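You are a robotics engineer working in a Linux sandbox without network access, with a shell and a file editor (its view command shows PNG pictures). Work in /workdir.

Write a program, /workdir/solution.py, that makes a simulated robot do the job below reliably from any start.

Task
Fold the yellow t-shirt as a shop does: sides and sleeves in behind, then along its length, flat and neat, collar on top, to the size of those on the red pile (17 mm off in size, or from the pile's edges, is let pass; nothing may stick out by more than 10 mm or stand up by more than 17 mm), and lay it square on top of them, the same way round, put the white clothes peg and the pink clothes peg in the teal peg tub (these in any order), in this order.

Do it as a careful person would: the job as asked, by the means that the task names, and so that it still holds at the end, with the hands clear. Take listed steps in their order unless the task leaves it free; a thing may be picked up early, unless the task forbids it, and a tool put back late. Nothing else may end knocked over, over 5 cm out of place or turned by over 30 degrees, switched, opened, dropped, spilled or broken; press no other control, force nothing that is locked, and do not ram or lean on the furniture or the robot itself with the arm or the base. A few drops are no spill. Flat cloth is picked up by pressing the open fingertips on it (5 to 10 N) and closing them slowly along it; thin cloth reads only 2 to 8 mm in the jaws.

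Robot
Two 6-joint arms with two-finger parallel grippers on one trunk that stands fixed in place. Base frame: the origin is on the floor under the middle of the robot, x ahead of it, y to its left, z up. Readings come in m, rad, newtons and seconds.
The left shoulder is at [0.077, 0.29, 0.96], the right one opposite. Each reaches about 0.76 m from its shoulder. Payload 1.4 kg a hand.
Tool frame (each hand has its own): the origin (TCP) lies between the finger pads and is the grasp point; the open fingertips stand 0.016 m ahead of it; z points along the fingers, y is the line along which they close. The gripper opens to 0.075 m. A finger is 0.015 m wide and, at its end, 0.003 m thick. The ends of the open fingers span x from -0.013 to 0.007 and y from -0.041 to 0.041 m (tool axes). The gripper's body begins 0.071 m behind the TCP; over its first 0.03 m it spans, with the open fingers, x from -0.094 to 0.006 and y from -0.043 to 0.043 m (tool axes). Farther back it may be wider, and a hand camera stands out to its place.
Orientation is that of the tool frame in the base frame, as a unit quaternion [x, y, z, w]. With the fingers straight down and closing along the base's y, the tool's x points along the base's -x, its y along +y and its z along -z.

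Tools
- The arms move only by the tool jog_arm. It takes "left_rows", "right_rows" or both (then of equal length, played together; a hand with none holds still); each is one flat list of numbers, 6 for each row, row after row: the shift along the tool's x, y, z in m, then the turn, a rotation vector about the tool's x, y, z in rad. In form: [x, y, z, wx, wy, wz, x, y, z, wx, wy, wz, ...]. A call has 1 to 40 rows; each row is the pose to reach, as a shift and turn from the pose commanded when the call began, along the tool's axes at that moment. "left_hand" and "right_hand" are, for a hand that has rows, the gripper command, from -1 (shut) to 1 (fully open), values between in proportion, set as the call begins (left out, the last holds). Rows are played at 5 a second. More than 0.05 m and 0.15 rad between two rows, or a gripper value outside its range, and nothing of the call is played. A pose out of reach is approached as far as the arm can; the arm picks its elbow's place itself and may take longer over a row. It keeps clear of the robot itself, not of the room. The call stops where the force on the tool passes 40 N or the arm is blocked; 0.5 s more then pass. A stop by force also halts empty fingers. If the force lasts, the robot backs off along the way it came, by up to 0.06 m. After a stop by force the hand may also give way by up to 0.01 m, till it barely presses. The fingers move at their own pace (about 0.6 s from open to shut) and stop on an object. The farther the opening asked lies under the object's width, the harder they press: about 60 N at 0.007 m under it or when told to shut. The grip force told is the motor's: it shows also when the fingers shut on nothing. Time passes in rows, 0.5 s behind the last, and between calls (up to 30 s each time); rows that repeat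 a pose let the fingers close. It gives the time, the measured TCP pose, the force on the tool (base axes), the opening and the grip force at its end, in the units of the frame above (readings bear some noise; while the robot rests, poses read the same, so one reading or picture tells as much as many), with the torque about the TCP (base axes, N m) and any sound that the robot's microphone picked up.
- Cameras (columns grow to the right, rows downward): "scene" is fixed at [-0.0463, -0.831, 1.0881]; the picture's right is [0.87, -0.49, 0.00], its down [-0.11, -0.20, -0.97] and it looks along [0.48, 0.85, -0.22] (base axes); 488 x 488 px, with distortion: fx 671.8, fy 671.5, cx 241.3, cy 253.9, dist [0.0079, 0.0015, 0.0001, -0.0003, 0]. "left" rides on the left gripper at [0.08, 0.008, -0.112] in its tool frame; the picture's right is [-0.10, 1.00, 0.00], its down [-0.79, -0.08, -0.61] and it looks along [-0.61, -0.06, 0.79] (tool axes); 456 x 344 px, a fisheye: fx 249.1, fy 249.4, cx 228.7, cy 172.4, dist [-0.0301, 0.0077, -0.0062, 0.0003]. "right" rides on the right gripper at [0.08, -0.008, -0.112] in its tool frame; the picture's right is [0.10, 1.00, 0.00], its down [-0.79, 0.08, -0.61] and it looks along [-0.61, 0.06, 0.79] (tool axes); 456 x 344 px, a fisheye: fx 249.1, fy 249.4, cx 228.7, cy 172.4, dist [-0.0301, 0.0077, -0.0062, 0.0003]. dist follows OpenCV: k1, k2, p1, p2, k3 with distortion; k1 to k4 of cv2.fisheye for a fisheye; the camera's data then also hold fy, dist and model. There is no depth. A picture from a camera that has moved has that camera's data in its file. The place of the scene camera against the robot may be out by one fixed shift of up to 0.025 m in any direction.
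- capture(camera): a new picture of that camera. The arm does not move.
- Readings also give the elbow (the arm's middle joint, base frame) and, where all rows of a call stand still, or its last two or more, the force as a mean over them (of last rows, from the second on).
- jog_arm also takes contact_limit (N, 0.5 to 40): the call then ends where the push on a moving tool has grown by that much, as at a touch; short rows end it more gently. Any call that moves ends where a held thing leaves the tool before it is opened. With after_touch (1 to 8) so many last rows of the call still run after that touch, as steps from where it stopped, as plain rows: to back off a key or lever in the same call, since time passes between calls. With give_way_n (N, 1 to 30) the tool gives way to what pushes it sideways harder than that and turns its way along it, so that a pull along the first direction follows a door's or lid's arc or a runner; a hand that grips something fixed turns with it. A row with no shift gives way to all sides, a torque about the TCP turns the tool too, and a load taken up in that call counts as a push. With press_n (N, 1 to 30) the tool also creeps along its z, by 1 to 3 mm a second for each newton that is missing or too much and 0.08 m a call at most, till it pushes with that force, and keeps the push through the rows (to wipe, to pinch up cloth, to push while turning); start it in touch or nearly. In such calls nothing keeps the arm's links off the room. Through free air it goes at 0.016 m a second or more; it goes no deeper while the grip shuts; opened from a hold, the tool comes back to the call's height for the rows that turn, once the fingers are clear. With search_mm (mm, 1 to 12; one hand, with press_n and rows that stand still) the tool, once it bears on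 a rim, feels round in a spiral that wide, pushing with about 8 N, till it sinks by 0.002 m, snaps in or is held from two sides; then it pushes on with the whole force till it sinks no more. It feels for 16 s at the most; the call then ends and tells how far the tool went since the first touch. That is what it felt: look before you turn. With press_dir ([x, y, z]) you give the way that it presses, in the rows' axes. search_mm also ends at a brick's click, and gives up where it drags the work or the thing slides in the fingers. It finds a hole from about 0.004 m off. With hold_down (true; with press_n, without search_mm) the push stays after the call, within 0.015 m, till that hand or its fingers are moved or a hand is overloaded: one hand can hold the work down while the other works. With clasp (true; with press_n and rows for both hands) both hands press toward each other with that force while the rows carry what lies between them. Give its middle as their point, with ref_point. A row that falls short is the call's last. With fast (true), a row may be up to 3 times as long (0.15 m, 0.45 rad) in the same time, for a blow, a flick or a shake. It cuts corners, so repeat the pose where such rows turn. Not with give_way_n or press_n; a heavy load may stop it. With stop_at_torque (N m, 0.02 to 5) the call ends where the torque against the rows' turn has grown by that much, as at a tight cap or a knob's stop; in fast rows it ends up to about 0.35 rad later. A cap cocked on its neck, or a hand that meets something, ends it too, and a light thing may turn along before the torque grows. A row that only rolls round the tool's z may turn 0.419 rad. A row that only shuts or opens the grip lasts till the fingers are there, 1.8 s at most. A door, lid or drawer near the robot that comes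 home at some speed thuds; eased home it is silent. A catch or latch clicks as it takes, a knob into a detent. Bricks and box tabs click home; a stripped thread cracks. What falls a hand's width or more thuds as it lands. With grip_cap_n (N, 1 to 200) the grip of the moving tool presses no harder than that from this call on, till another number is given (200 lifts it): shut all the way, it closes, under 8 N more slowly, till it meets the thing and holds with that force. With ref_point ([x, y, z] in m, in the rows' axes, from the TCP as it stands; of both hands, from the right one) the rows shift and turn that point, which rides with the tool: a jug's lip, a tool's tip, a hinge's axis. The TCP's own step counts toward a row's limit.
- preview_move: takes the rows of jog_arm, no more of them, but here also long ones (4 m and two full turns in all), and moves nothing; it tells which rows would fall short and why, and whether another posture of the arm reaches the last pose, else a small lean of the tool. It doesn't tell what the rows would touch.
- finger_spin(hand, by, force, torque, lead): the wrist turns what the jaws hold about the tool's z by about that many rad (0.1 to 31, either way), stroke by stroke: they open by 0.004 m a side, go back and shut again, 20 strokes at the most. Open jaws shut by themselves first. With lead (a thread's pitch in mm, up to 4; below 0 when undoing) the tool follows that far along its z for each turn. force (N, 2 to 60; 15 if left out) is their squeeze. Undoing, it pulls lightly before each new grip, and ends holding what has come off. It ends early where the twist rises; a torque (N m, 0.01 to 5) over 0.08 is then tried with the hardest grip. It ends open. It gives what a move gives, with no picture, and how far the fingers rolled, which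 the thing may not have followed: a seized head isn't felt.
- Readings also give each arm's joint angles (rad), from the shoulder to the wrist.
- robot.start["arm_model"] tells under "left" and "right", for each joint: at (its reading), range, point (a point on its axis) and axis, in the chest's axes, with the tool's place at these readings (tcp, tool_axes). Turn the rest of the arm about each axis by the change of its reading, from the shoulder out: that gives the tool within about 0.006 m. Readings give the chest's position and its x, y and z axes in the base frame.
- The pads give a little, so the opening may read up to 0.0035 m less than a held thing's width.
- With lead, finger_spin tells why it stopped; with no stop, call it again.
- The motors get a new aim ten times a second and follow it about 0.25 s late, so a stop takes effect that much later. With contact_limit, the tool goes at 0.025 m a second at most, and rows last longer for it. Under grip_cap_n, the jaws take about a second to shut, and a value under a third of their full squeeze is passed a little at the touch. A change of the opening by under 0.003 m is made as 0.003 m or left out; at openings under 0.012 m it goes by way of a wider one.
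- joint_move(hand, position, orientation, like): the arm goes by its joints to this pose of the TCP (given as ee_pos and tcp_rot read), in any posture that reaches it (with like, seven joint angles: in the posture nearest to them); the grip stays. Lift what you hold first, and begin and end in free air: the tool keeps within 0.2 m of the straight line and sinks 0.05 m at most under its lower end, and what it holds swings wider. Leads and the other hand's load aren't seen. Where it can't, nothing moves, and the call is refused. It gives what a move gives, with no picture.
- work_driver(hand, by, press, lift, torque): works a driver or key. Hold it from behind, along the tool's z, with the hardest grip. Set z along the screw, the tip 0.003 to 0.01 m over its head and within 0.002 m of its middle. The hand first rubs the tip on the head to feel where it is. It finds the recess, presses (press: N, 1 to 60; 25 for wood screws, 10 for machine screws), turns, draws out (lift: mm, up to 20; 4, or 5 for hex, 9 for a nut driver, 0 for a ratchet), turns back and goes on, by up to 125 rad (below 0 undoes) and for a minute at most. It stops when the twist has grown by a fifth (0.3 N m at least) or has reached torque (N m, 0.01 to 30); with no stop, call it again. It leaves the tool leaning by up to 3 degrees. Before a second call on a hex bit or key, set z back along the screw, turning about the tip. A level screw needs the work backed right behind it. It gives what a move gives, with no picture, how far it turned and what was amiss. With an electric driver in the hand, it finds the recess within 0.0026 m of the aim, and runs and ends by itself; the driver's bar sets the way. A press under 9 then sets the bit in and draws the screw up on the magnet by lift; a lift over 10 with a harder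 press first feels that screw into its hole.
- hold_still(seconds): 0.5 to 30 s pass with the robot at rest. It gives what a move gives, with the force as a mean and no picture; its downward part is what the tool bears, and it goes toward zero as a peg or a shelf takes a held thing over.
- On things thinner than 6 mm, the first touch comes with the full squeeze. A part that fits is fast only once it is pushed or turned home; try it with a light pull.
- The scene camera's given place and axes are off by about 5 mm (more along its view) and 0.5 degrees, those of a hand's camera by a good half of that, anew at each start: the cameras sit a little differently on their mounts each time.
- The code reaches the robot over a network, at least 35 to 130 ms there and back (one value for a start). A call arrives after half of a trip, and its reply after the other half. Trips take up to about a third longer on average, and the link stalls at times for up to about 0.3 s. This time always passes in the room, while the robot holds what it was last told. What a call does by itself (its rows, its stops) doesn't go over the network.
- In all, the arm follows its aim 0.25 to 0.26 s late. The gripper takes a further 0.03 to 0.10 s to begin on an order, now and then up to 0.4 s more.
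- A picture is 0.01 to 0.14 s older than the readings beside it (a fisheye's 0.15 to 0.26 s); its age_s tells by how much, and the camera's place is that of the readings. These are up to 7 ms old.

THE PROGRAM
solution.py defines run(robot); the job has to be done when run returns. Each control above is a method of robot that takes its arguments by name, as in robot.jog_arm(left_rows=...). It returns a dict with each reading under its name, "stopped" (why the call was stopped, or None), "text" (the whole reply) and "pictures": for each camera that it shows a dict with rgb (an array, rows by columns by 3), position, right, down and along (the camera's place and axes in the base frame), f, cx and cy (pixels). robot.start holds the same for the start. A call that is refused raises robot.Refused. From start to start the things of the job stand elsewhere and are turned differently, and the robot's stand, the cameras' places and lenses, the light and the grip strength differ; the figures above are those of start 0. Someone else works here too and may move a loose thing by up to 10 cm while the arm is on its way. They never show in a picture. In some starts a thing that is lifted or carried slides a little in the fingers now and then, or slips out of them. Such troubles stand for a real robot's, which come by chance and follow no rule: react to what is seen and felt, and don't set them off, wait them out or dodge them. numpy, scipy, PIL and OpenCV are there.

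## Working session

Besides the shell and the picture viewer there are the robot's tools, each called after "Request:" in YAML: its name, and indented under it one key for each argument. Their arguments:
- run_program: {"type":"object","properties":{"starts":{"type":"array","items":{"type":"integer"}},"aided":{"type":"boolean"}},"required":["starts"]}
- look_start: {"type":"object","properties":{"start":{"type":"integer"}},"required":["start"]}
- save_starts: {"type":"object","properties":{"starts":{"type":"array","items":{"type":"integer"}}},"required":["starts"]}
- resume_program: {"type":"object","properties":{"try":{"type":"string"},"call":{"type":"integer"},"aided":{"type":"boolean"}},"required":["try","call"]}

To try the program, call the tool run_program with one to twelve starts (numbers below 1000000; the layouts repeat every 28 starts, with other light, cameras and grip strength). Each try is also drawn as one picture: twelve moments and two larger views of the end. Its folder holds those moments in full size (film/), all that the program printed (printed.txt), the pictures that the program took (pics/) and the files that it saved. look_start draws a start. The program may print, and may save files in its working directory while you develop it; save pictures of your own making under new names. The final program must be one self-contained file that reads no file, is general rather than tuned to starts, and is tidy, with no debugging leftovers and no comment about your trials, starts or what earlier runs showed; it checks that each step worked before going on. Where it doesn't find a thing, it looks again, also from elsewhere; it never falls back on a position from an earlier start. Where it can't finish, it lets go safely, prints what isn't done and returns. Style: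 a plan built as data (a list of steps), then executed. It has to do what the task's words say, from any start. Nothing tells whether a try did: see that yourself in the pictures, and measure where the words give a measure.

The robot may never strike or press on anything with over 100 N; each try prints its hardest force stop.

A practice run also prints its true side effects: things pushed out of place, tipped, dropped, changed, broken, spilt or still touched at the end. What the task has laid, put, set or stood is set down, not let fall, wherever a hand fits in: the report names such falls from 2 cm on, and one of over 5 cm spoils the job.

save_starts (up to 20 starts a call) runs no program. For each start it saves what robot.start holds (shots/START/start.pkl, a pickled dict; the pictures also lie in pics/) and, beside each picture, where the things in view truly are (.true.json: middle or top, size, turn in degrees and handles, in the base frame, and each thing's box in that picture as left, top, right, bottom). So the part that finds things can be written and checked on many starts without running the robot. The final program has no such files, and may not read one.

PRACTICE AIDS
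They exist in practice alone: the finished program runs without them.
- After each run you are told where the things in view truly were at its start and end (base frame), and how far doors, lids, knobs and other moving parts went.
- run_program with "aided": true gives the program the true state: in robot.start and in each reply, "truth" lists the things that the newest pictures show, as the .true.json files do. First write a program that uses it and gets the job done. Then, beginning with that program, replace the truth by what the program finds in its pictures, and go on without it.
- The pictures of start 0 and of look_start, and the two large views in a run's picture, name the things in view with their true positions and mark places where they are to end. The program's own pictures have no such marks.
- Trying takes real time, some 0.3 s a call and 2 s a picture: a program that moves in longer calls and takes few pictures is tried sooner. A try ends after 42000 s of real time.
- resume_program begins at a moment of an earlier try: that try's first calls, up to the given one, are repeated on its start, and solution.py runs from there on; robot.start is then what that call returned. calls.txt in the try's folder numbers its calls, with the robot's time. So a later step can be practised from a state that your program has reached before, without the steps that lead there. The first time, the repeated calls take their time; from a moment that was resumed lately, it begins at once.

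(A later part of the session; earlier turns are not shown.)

View /workdir/pics/tmp.png

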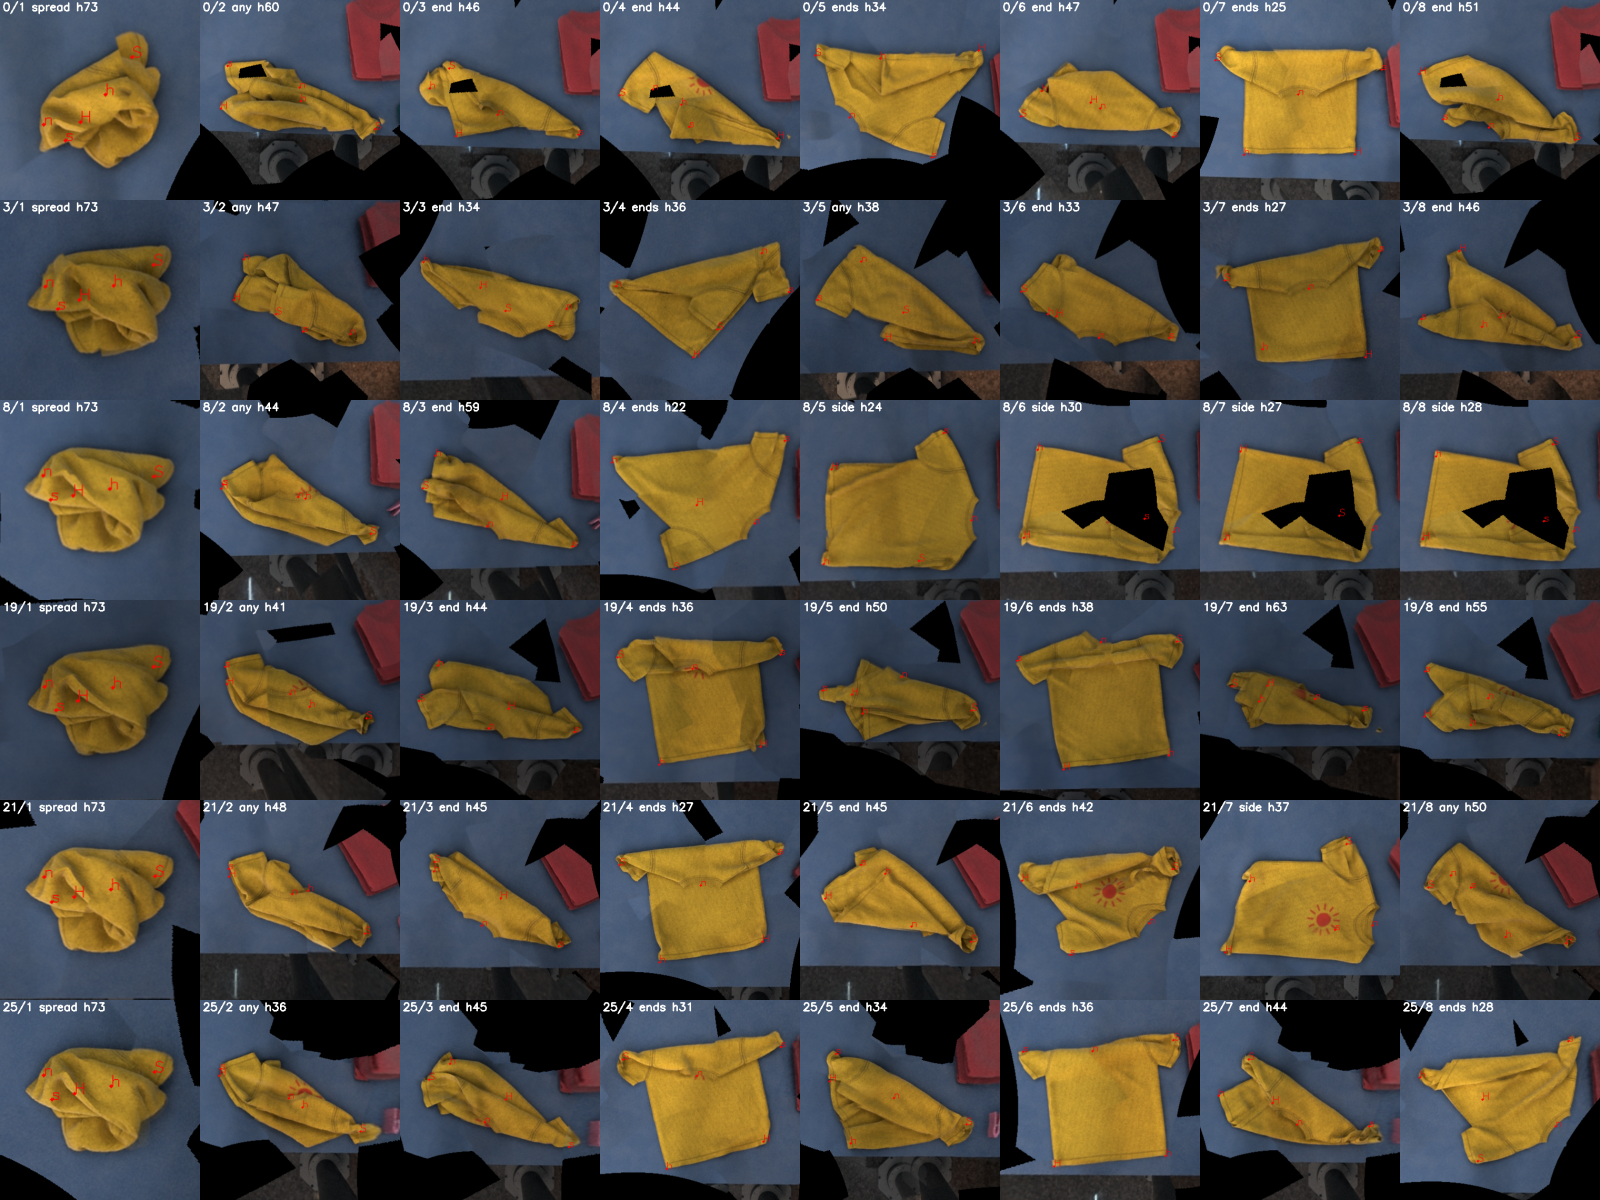

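```bash
cd /workdir && wc -l src/* && cat src/a_*.py src/b_*.py src/c_*.py
```

```text
  219 src/a_geometry.py
  140 src/b_camera.py
  174 src/c_motion.py
  188 src/d_survey.py
  166 src/e_planner.py
  126 src/f_shapes.py
  113 src/g_scene.py
   91 src/h_hands.py
   75 src/i_sight.py
  144 src/j_spread.py
  118 src/k_fold.py
   72 src/l_stack.py
  102 src/m_pegs.py
   52 src/y_plan.py
 1780 total
"""Spreads, folds and stacks a t-shirt, then puts two clothes pegs into their tub."""

import copy
import itertools

import cv2
import numpy as np
from scipy import ndimage
from scipy.linalg import solveh_banded
from scipy.spatial import cKDTree
from scipy.spatial.transform import Rotation

cv2.setNumThreads(1)


class Trouble(Exception):
    """A step could not be done."""


# ---------------------------------------------------------------- geometry

TABLE = 0.74
UP = np.array([0.0, 0.0, 1.0])


def rot_x(a):
    c, s = np.cos(a), np.sin(a)
    return np.array([[1, 0, 0], [0, c, -s], [0, s, c]])


def rot_y(a):
    c, s = np.cos(a), np.sin(a)
    return np.array([[c, 0, s], [0, 1, 0], [-s, 0, c]])


def rot_z(a):
    c, s = np.cos(a), np.sin(a)
    return np.array([[c, -s, 0], [s, c, 0], [0, 0, 1]])


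def rot_of(vector):
    return cv2.Rodrigues(np.asarray(vector, float))[0]


def turn_of(matrix):
    return Rotation.from_matrix(matrix).as_rotvec()


def norm(v):
    return np.linalg.norm(v, axis=-1)


def unit(v):
    v = np.asarray(v, float)
    return v / (norm(v)[..., None] + 1e-12)


def heading(angle):
    return np.array([np.cos(angle), np.sin(angle)])


def angle_of(v):
    return np.arctan2(v[1], v[0])


def left_of(v):
    return np.array([-v[1], v[0]])


def wrap(angle, period=2 * np.pi):
    return (angle + period / 2) % period - period / 2


def above(xy, height):
    return np.array([xy[0], xy[1], TABLE + height])


def disc(centre, radius):
    """Places spread evenly over a disc."""
    index = np.arange(80) + 0.5
    return centre + (heading(2.4 * index) * radius * np.sqrt(index / 80)).T


def on_plane(xy, height):
    xy = np.asarray(xy, float)
    return np.concatenate([xy, np.full(xy.shape[:-1] + (1,), TABLE + height)], -1)


# ---------------------------------------------------------------- kinematics
# Poses are those of the point between the fingertips.

BASES = {"left": np.array([0.06, 0.3, 0.96]), "right": np.array([0.06, -0.3, 0.96])}
SHOULDER, UPPER_ARM, FOREARM, FOREARM_BEND, WRIST = 0.02, 0.264, 0.2522, -0.2401, 0.074
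TIP_AHEAD = 0.016
TIP = np.array([0.044, 0.0, 0.1663 + TIP_AHEAD])
JOINT_LOW = np.array([-2.4, -1.0, 0.45, -1.49, -1.45, -2.0])
JOINT_HIGH = np.array([2.4, 2.0, 2.95, 1.49, 1.45, 2.0])
JOINT_LAG = np.array([0.004, 0.011, 0.010, 0.008, 0.008, 0.007])
JOINT_STIFFNESS = np.array([80.0, 80.0, 80.0, 10.0, 10.0, 10.0])
LINK_MASSES = np.array([1.2, 0.9, 0.45, 0.35, 0.7])
JAW_OPEN = 0.075


def skeleton(base, q):
    """Points on the six joint axes, the axes, and the tool's orientation."""
    swing = rot_z(q[0])
    pitch = q[1] + q[2] + q[3]
    points = [base, base + SHOULDER * swing[:, 0]]
    for length, a in ((UPPER_ARM, q[1]), (FOREARM, q[1] + q[2] + FOREARM_BEND), (WRIST, pitch), (0, 0)):
        points.append(points[-1] + length * (np.sin(a) * swing[:, 0] + np.cos(a) * UP))
    wrist = swing @ rot_y(pitch)
    tool = wrist @ rot_x(q[4]) @ rot_z(q[5])
    return np.array(points), np.array([UP, *[swing[:, 1]] * 3, wrist[:, 0], tool[:, 2]]), tool


def forward(base, q):
    points, _, tool = skeleton(base, q)
    return points[5] + tool @ TIP, tool


def inverse(base, p, tool):
    """Joint angles for a pose; the elbow is straight where it is out of reach."""
    wrist = p - tool @ TIP - base
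    swing = np.arctan2(wrist[1], wrist[0])
    m = rot_z(-swing) @ tool
    pitch = np.arctan2(m[0, 2], m[2, 2]) % (2 * np.pi)
    x = np.hypot(wrist[0], wrist[1]) - SHOULDER - WRIST * np.sin(pitch)
    z = wrist[2] - WRIST * np.cos(pitch)
    elbow = np.arccos(np.clip((x * x + z * z - UPPER_ARM**2 - FOREARM**2) / (2 * UPPER_ARM * FOREARM), -1, 1))
    lift = np.arctan2(x, z) - np.arctan2(FOREARM * np.sin(elbow), UPPER_ARM + FOREARM * np.cos(elbow))
    elbow -= FOREARM_BEND
    return np.array([swing, lift, elbow, pitch - lift - elbow,
                     np.arcsin(np.clip(-m[1, 2], -1, 1)), np.arctan2(m[1, 0], m[1, 1])])


def gravity_load(points, axes, tool):
    centres = np.array([(points[1] + points[2]) / 2, (points[2] + points[3]) / 2, points[4] + 0.03 * axes[4],
                        points[4], points[4] + 0.08 * tool[:, 2]])
    load = np.zeros(6)
    for j in range(1, 5):
        lever = LINK_MASSES[j - 1:] @ (centres[j - 1:] - points[j])
        load[j] = 9.81 * (lever[0] * axes[j][1] - lever[1] * axes[j][0])
    return load


def tool_frame(facing, lean=0.0, roll=0.0):
    """Fingers down, leaning by `lean` toward the direction `facing`; unrolled, they close across it."""
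    return rot_z(facing) @ rot_y(np.pi - lean) @ rot_z(roll)


class Arm:
    """One arm: its calibration, and where it has been told to go."""

    # joint offsets, camera shift, camera turn, sag, backlash, base shift
    ERROR_SPREAD = np.r_[[0.02] * 3, [0.05] * 3, [0.004] * 3, [0.006] * 3, [0.002] * 4, [0.002] * 6, [0.004] * 3]

    def __init__(self, side, start):
        self.side = side
        self.sign = 1 if side == "left" else -1
        self.base = BASES[side]
        self.error = np.zeros(len(self.ERROR_SPREAD))
        self.way = np.zeros(6)
        self.jaw = JAW_OPEN
        self.in_step = False
        self.update(start)
        self.aim = self.read.copy()
        self.command = self.read.copy()
        picture = start["pictures"][side]
        p, tool = forward(self.base, self.read)
        self.lens = Lens(picture)
        self.mount = tool.T @ (np.array(picture["position"]) - p), tool.T @ camera_axes(picture)

    def update(self, reply):
        j = reply[self.side + "_joint angles"]
        s = -self.sign
        self.read = np.array([s * j[0], j[1], j[3], j[4], s * (j[5] - np.pi / 2), s * j[6]])
        self.width = reply[self.side + "_grip_width"]

    def joint_error(self, q):
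        sag = np.r_[0, self.error[12:16], 0]
        return self.error[:6] + sag * gravity_load(*skeleton(self.base, q))

    def pose_at(self, q, way=0.0):
        """The true pose that goes with the readings q."""
        return forward(self.base + self.error[22:25], q + self.joint_error(q) + self.error[16:22] * way)

    def pose(self):
        return self.pose_at(self.read, self.way)

    def aimed_pose(self):
        return self.pose_at(self.aim)

    def joints_for(self, p, tool):
        q = inverse(self.base + self.error[22:25], p, tool)
        return q - self.joint_error(q)

    def camera_at(self, q, way=0.0):
        p, tool = self.pose_at(q, way)
        return p + tool @ (self.mount[0] + self.error[6:9]), tool @ rot_of(self.error[9:12]) @ self.mount[1]

    def bearing(self, p):
        return angle_of((np.asarray(p)[..., :2] - self.base[:2]).T)

    def distance(self, p):
        return norm(np.asarray(p)[..., :2] - self.base[:2])

    def spare_reach(self, places, height):
        """Roughly how much farther the fingertips could go."""
        return 0.77 - np.hypot(self.distance(places) - SHOULDER, (TABLE + height - self.base[2]) * 1.1)

    def spare_pinch(self, places, closing, twist):
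        """The same with both fingertips on the table, closing within `twist` of a direction."""
        askew = abs(wrap(closing - self.bearing(places) - np.pi / 2, np.pi))
        return 0.52 + 0.13 * np.cos(np.maximum(askew - twist, 0)) - self.distance(places)

    def rest_joints(self):
        return np.array([0.65 * self.sign, -0.3, 1.5, 1.4, 0.0, 0.0])


# ---------------------------------------------------------------- pictures

HAND_OUTLINE_SHUT = np.array([(230, 122), (268, 175), (302, 228), (308, 248), (356, 244), (370, 300), (325, 344),
                              (140, 344), (118, 295), (126, 240), (160, 236), (195, 170)])
HAND_OUTLINE_OPEN = np.array([(165, 130), (184, 145), (186, 258), (228, 258), (232, 234), (285, 230), (281, 130),
                              (298, 120), (330, 160), (375, 200), (408, 245), (365, 305), (325, 344), (150, 344),
                              (105, 295), (68, 245)])


def camera_axes(picture):
    u, _, v = np.linalg.svd(np.array([picture["right"], picture["down"], picture["along"]], float).T)
    return u @ v


def clear_pixels(side, shut):
    """The part of a hand camera's picture that its own gripper does not cover."""
    mask = np.zeros((344, 456), np.uint8)
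    cv2.circle(mask, (228, 172), 250, 1, -1)
    cv2.rectangle(mask, (0, 0), (455, 343), 0, 5)
    cv2.fillPoly(mask, [HAND_OUTLINE_SHUT if shut else HAND_OUTLINE_OPEN], 0)
    return (mask if side == "left" else mask[:, ::-1]) > 0


class Lens:
    """A fisheye lens."""

    def __init__(self, picture):
        self.focal = np.array([picture["f"], picture["fy"]], float)
        self.centre = np.array([picture["cx"], picture["cy"]], float)
        self.k = np.array(picture["dist"], float)

    def stretch(self, angle):
        t, k = angle * angle, self.k
        return 1 + t * (k[0] + t * (k[1] + t * (k[2] + t * k[3])))

    def pixels(self, local):
        r = np.hypot(local[..., 0], local[..., 1]) + 1e-12
        angle = np.minimum(np.arctan2(r, local[..., 2]), 1.4)
        return local[..., :2] * (angle * self.stretch(angle) / r)[..., None] * self.focal + self.centre

    def rays(self, pixels):
        xy = (np.asarray(pixels, float) - self.centre) / self.focal
        angle = r = norm(xy) + 1e-12
        for _ in range(5):
            angle = r / self.stretch(angle)
        return np.concatenate([xy * (np.sin(angle) / r)[..., None], np.cos(angle)[..., None]], -1)


class Colours:
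    """Masks of the things' colours in a white-balanced image."""

    def __init__(self, image):
        self.smooth = cv2.GaussianBlur(image, (0, 0), 0.7) + 4
        red = np.log(self.smooth[..., 0] / self.smooth[..., 1])
        blue = np.log(self.smooth[..., 2] / self.smooth[..., 1])
        light = self.smooth.mean(2)
        self.table = (blue - red > 0.3) & (blue > 0.12) & (red < -0.08) & (red > -0.42) & (light > 30)
        level = np.median(light[self.table]) if self.table.any() else 110
        self.shirt = (blue < -0.4) & (red > 0.02) & (red < 0.12 - 0.26 * blue)
        self.print = (blue < -0.3) & (red > 0.17 - 0.26 * blue)
        self.things = {"white peg": (light > 1.3 * level) & (abs(red) < 0.13) & (abs(blue) < 0.15),
                       "pink peg": (red > 0.12) & (blue > 0.08),
                       "tub": red < -0.55,
                       "pile": (red > 0.27) & (blue > -0.04)}
        self.in_tub = {"white peg": (light > level) & (abs(red) < 0.16) & (abs(blue + 0.04) < 0.15), "pink peg": red > 0.2}


class View:
    """A hand camera's picture, placed by the arm's present calibration."""

    def __init__(self, arm, rgb):
        self.arm, self.rgb, self.lens = arm, rgb, arm.lens
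        self.q, self.way, self.shut = arm.read.copy(), arm.way.copy(), arm.width < 0.03
        self.nudge = np.zeros(6)
        self.place()

    def place(self):
        position, axes = self.arm.camera_at(self.q, self.way)
        self.position, self.axes = position + self.nudge[:3], rot_of(self.nudge[3:]) @ axes

    def clear(self):
        return clear_pixels(self.arm.side, self.shut)

    def image(self):
        """The picture, white-balanced on the grey body of the gripper."""
        grey = self.rgb[305:, 180:280].reshape(-1, 3).mean(0) + 4
        return (self.rgb * np.clip(grey[1] / grey, 0.87, 1.15)).astype(np.float32)

    def pixels(self, points):
        return self.lens.pixels((points - self.position) @ self.axes)

    def ground(self, pixels, height=0.0):
        rays = self.lens.rays(pixels) @ self.axes.T
        reach = (TABLE + height - self.position[2]) / np.minimum(rays[..., 2], -1e-3)
        return self.position[:2] + rays[..., :2] * reach[..., None]


class Grid:
    """A square raster on the table, seen from above: x runs up its rows and y to the left."""

    def __init__(self, centre, half, cell):
        self.centre, self.cell, self.size = np.asarray(centre, float)[:2], cell, 2 * int(half / cell) + 1

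    def places(self, pixels):
        return self.centre - (np.asarray(pixels, float)[..., ::-1] - self.size // 2) * self.cell

    def pixels(self, places):
        return ((self.centre - np.asarray(places)[..., :2]) / self.cell + self.size // 2)[..., ::-1]

    def all_places(self):
        return self.places(np.stack(np.meshgrid(np.arange(self.size), np.arange(self.size)), -1))

    def sample(self, raster, places):
        at = np.clip(np.round(self.pixels(places)).astype(int), 0, self.size - 1)
        return raster[at[..., 1], at[..., 0]]


def rectify(view, grid, height):
    """A view laid out on the grid, and how good it is at each place."""
    points = on_plane(grid.all_places(), height)
    at = view.pixels(points).astype(np.float32)
    inside = np.minimum(cv2.distanceTransform(view.clear().astype(np.uint8), cv2.DIST_L2, 3) / 10, 1)
    offset = view.position - points
    quality = cv2.remap(inside, at, None, cv2.INTER_LINEAR) * offset[..., 2]**2 / norm(offset)**3
    return cv2.remap(view.image(), at, None, cv2.INTER_CUBIC).clip(0), quality


def top_view(views, grid, height):
    """The views merged on the grid with their exposures matched, and where any of them sees."""
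    merged, weights = np.zeros((grid.size, grid.size, 3)), np.zeros((grid.size, grid.size))
    for view in views:
        image, quality = rectify(view, grid, height)
        shared = (quality > 0.3) & (weights > 0.3**10)
        if shared.sum() > 200:
            image *= np.median(merged[shared].sum(1) / (image[shared].sum(1) + 1))
        weights += quality**10
        merged += (image - merged) * (quality**10 / (weights + 1e-40))[..., None]
    return merged.astype(np.float32), weights > 1e-20


# ---------------------------------------------------------------- motion

class Rig:
    """Moves both arms in the base frame, making up for their calibration and friction."""

    def __init__(self, robot):
        self.robot = robot
        self.left, self.right = Arm("left", robot.start), Arm("right", robot.start)
        self.arms = [self.left, self.right]
        self.outlooks = {arm: self.make_outlooks(arm) for arm in self.arms}

    def other(self, arm):
        return self.right if arm is self.left else self.left

    def note(self, reply):
        for arm in self.arms:
            arm.update(reply)

    def get_in_step(self, arm, q):
        """An absolute move, after which the commanded pose is known."""
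        p, tool = forward(arm.base, q)
        reply = self.robot.joint_move(hand=arm.side, position=(p - TIP_AHEAD * tool[:, 2]).tolist(),
                                      orientation=Rotation.from_matrix(tool).as_quat().tolist())
        arm.way = np.sign(q - arm.read)
        self.note(reply)
        arm.aim, arm.command, arm.in_step = q.copy(), q.copy(), True

    def recover(self, arm):
        """After a call that broke off: up into free air and back in step."""
        p, tool = forward(arm.base, arm.read)
        away = 0.04 * UP * (p[2] < TABLE + 0.12) + 0.02 * unit(forward(arm.base, arm.rest_joints())[0] - p)
        self.note(self.robot.jog_arm(**{arm.side + "_rows": [float(x) for share in (0.7, 1.4)
                                                             for x in (*(share * tool.T @ away), 0, 0, 0)]}))
        for q in (np.clip(arm.read, JOINT_LOW + 0.05, JOINT_HIGH - 0.05), arm.rest_joints()):
            try:
                return self.get_in_step(arm, q)
            except self.robot.Refused:
                continue
        raise Trouble(f"the {arm.side} arm is stuck")

    @staticmethod
    def commands(arm, track, pushes):
        """Joint commands that lead the track by the friction and press down with the given forces."""
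        way, last, out = arm.way, arm.aim, []
        for q, push in zip(track, pushes):
            way = np.clip(way + (q - last) / 0.004, -1, 1)
            points, axes, tool = skeleton(arm.base, q)
            torque = np.cross(axes, points[5] + tool @ TIP - points) @ (-push * UP)
            out.append(q + JOINT_LAG * way + torque / JOINT_STIFFNESS)
            last = q
        return np.clip(out, JOINT_LOW - [0, 0, 0.08, 0.03, 0.03, 0.04], JOINT_HIGH + 0.035), way

    def play(self, tracks, jaws=None, push=0.0, settle=0):
        """Plays joint tracks of equal length; False if the robot broke them off."""
        count = len(next(iter(tracks.values())))
        plans, ways = {}, {}
        for arm, track in tracks.items():
            commands, ways[arm] = self.commands(arm, track, np.broadcast_to(push, count))
            plans[arm] = [arm.command, *commands, *[commands[-1]] * settle]
        longest, i = 0.0, 1
        while i < len(plans[arm]):
            size = max(self.row_size(a, plan[i - 1], plan[i]) for a, plan in plans.items())
            if size > 2.9:
                for plan in plans.values():
                    plan.insert(i, (plan[i - 1] + plan[i]) / 2)
            else:
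                longest, i = max(longest, size), i + 1
        for first in range(1, i, 40):
            call = {"fast": True} if longest > 0.98 else {}
            for arm, plan in plans.items():
                call[arm.side + "_rows"] = self.rows(arm, plan[first - 1], plan[first:first + 40])
                if jaws and arm in jaws:
                    arm.jaw = jaws[arm]
                    call[arm.side + "_hand"] = float(np.clip(2 * arm.jaw / JAW_OPEN - 1, -1, 1))
            reply = self.robot.jog_arm(**call)
            self.note(reply)
            if reply["stopped"] or "out of reach" in reply["text"]:
                for arm in plans:
                    arm.aim, arm.command, arm.in_step = arm.read.copy(), arm.read.copy(), False
                return False
        for arm, plan in plans.items():
            arm.aim, arm.command, arm.way = np.array(tracks[arm][-1]), plan[-1], ways[arm]
        return True

    @staticmethod
    def rows(arm, origin, commands):
        p0, tool0 = forward(arm.base, origin)
        rows = []
        for q in commands:
            p, tool = forward(arm.base, q)
            rows += [*(tool0.T @ (p - p0 - TIP_AHEAD * (tool[:, 2] - tool0[:, 2]))), *turn_of(tool0.T @ tool)]
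        return [float(x) for x in rows]

    def row_size(self, arm, q0, q1):
        row = self.rows(arm, q0, [q1])
        return max(norm(row[:3]) / 0.05, norm(row[3:]) / 0.15)

    def swing(self, goals, jaws=None, settle=0, floor=0.1):
        """Moves by the joints through free air, keeping the fingertips `floor` above the table on the way."""
        count = int(max(np.ceil(abs((q - arm.aim) * [1, 1, 1, 0.7, 0.7, 0.6]).max() / 0.2) for arm, q in goals.items()))
        count = max(count, 1)
        tracks = {}
        for arm, goal in goals.items():
            tracks[arm] = [arm.aim + (goal - arm.aim) * i / count for i in range(1, count + 1)]
            for q in tracks[arm][:-1]:
                while forward(arm.base, q)[0][2] < TABLE + floor and q[1] > -0.9:
                    q[1] -= 0.03
        if not self.play(tracks, jaws, settle=settle):
            for arm in goals:
                self.recover(arm)

    def grip(self, jaws, rows=3, push=0.0):
        return self.play({arm: [arm.aim] * rows for arm in jaws}, jaws, push)

    def rest(self, *arms):
        goals = {arm: arm.rest_joints() for arm in arms if abs(arm.rest_joints() - arm.aim).max() > 0.02}
        if goals:
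            self.swing(goals)

    def snap(self, arm):
        return View(arm, np.array(self.robot.capture(camera=arm.side)["pictures"][arm.side]["rgb"]))

    def view_from(self, arm, q):
        self.swing({arm: q}, {arm: 0.0}, settle=2)
        if arm.width > 0.004:
            self.grip({arm: 0.0}, 2)
        return self.snap(arm)

    @staticmethod
    def make_outlooks(arm):
        """Postures well above the table to look from, with the camera's place and axes in each."""
        postures = np.random.default_rng(1).uniform([-1.2, -0.5, 0.5, 0.3, -0.8, -1.8], [1.2, 1.3, 2.0, 1.48, 0.8, 1.8],
                                                    (7000, 6))
        kept = []
        for q in postures:
            p, tool = forward(arm.base, q)
            if p[2] > TABLE + 0.17 and 0.22 < p[0] < 0.7 and tool[2, 2] < -0.5 and -0.1 < p[1] * arm.sign < 0.48:
                kept.append((q, p + tool @ arm.mount[0], tool @ arm.mount[1]))
        return [np.array(column) for column in zip(*kept)]

    def outlook_quality(self, arm, points):
        """For each outlook and point, how sharply and how squarely the point is seen."""
        _, places, axes = self.outlooks[arm]
        offsets = points - places[:, None]
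        at = np.clip(arm.lens.pixels(offsets @ axes), 0, [455, 343]).astype(int)
        clear = ndimage.binary_erosion(clear_pixels(arm.side, True), iterations=6)
        return clear[at[..., 1], at[..., 0]] * abs(offsets[..., 2])**3 / norm(offsets)**4

    def look_at(self, arm, places, count):
        """`count` views that together show these places on the table best."""
        self.rest(self.other(arm))
        quality = self.outlook_quality(arm, on_plane(places, 0.0))
        chosen = []
        for _ in range(3 * count):
            chosen = chosen[1:] if len(chosen) == count else chosen
            had = quality[chosen].max(0) if chosen else 0.0
            chosen.append(np.log(np.maximum(quality, had) + 0.05).sum(1).argmax())
        postures = sorted(self.outlooks[arm][0][chosen], key=lambda q: abs(q - arm.aim).max())
        return [self.view_from(arm, np.clip(q - arm.joint_error(q), JOINT_LOW, JOINT_HIGH)) for q in postures]

    def look_round(self, arm, places, count):
        """Views of these places from `count` different sides, taken as they are asked for."""
        self.rest(self.other(arm))
        postures, cameras, _ = self.outlooks[arm]
        merit = np.log(self.outlook_quality(arm, on_plane(places, 0.02)) + 0.05).sum(1)
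        for _ in range(count):
            best = merit.argmax()
            merit[norm(cameras - cameras[best]) < 0.09] = -np.inf
            yield self.view_from(arm, np.clip(postures[best] - arm.joint_error(postures[best]), JOINT_LOW, JOINT_HIGH))

    def by_distance(self, place):
        return sorted(self.arms, key=lambda arm: arm.distance(place))
```

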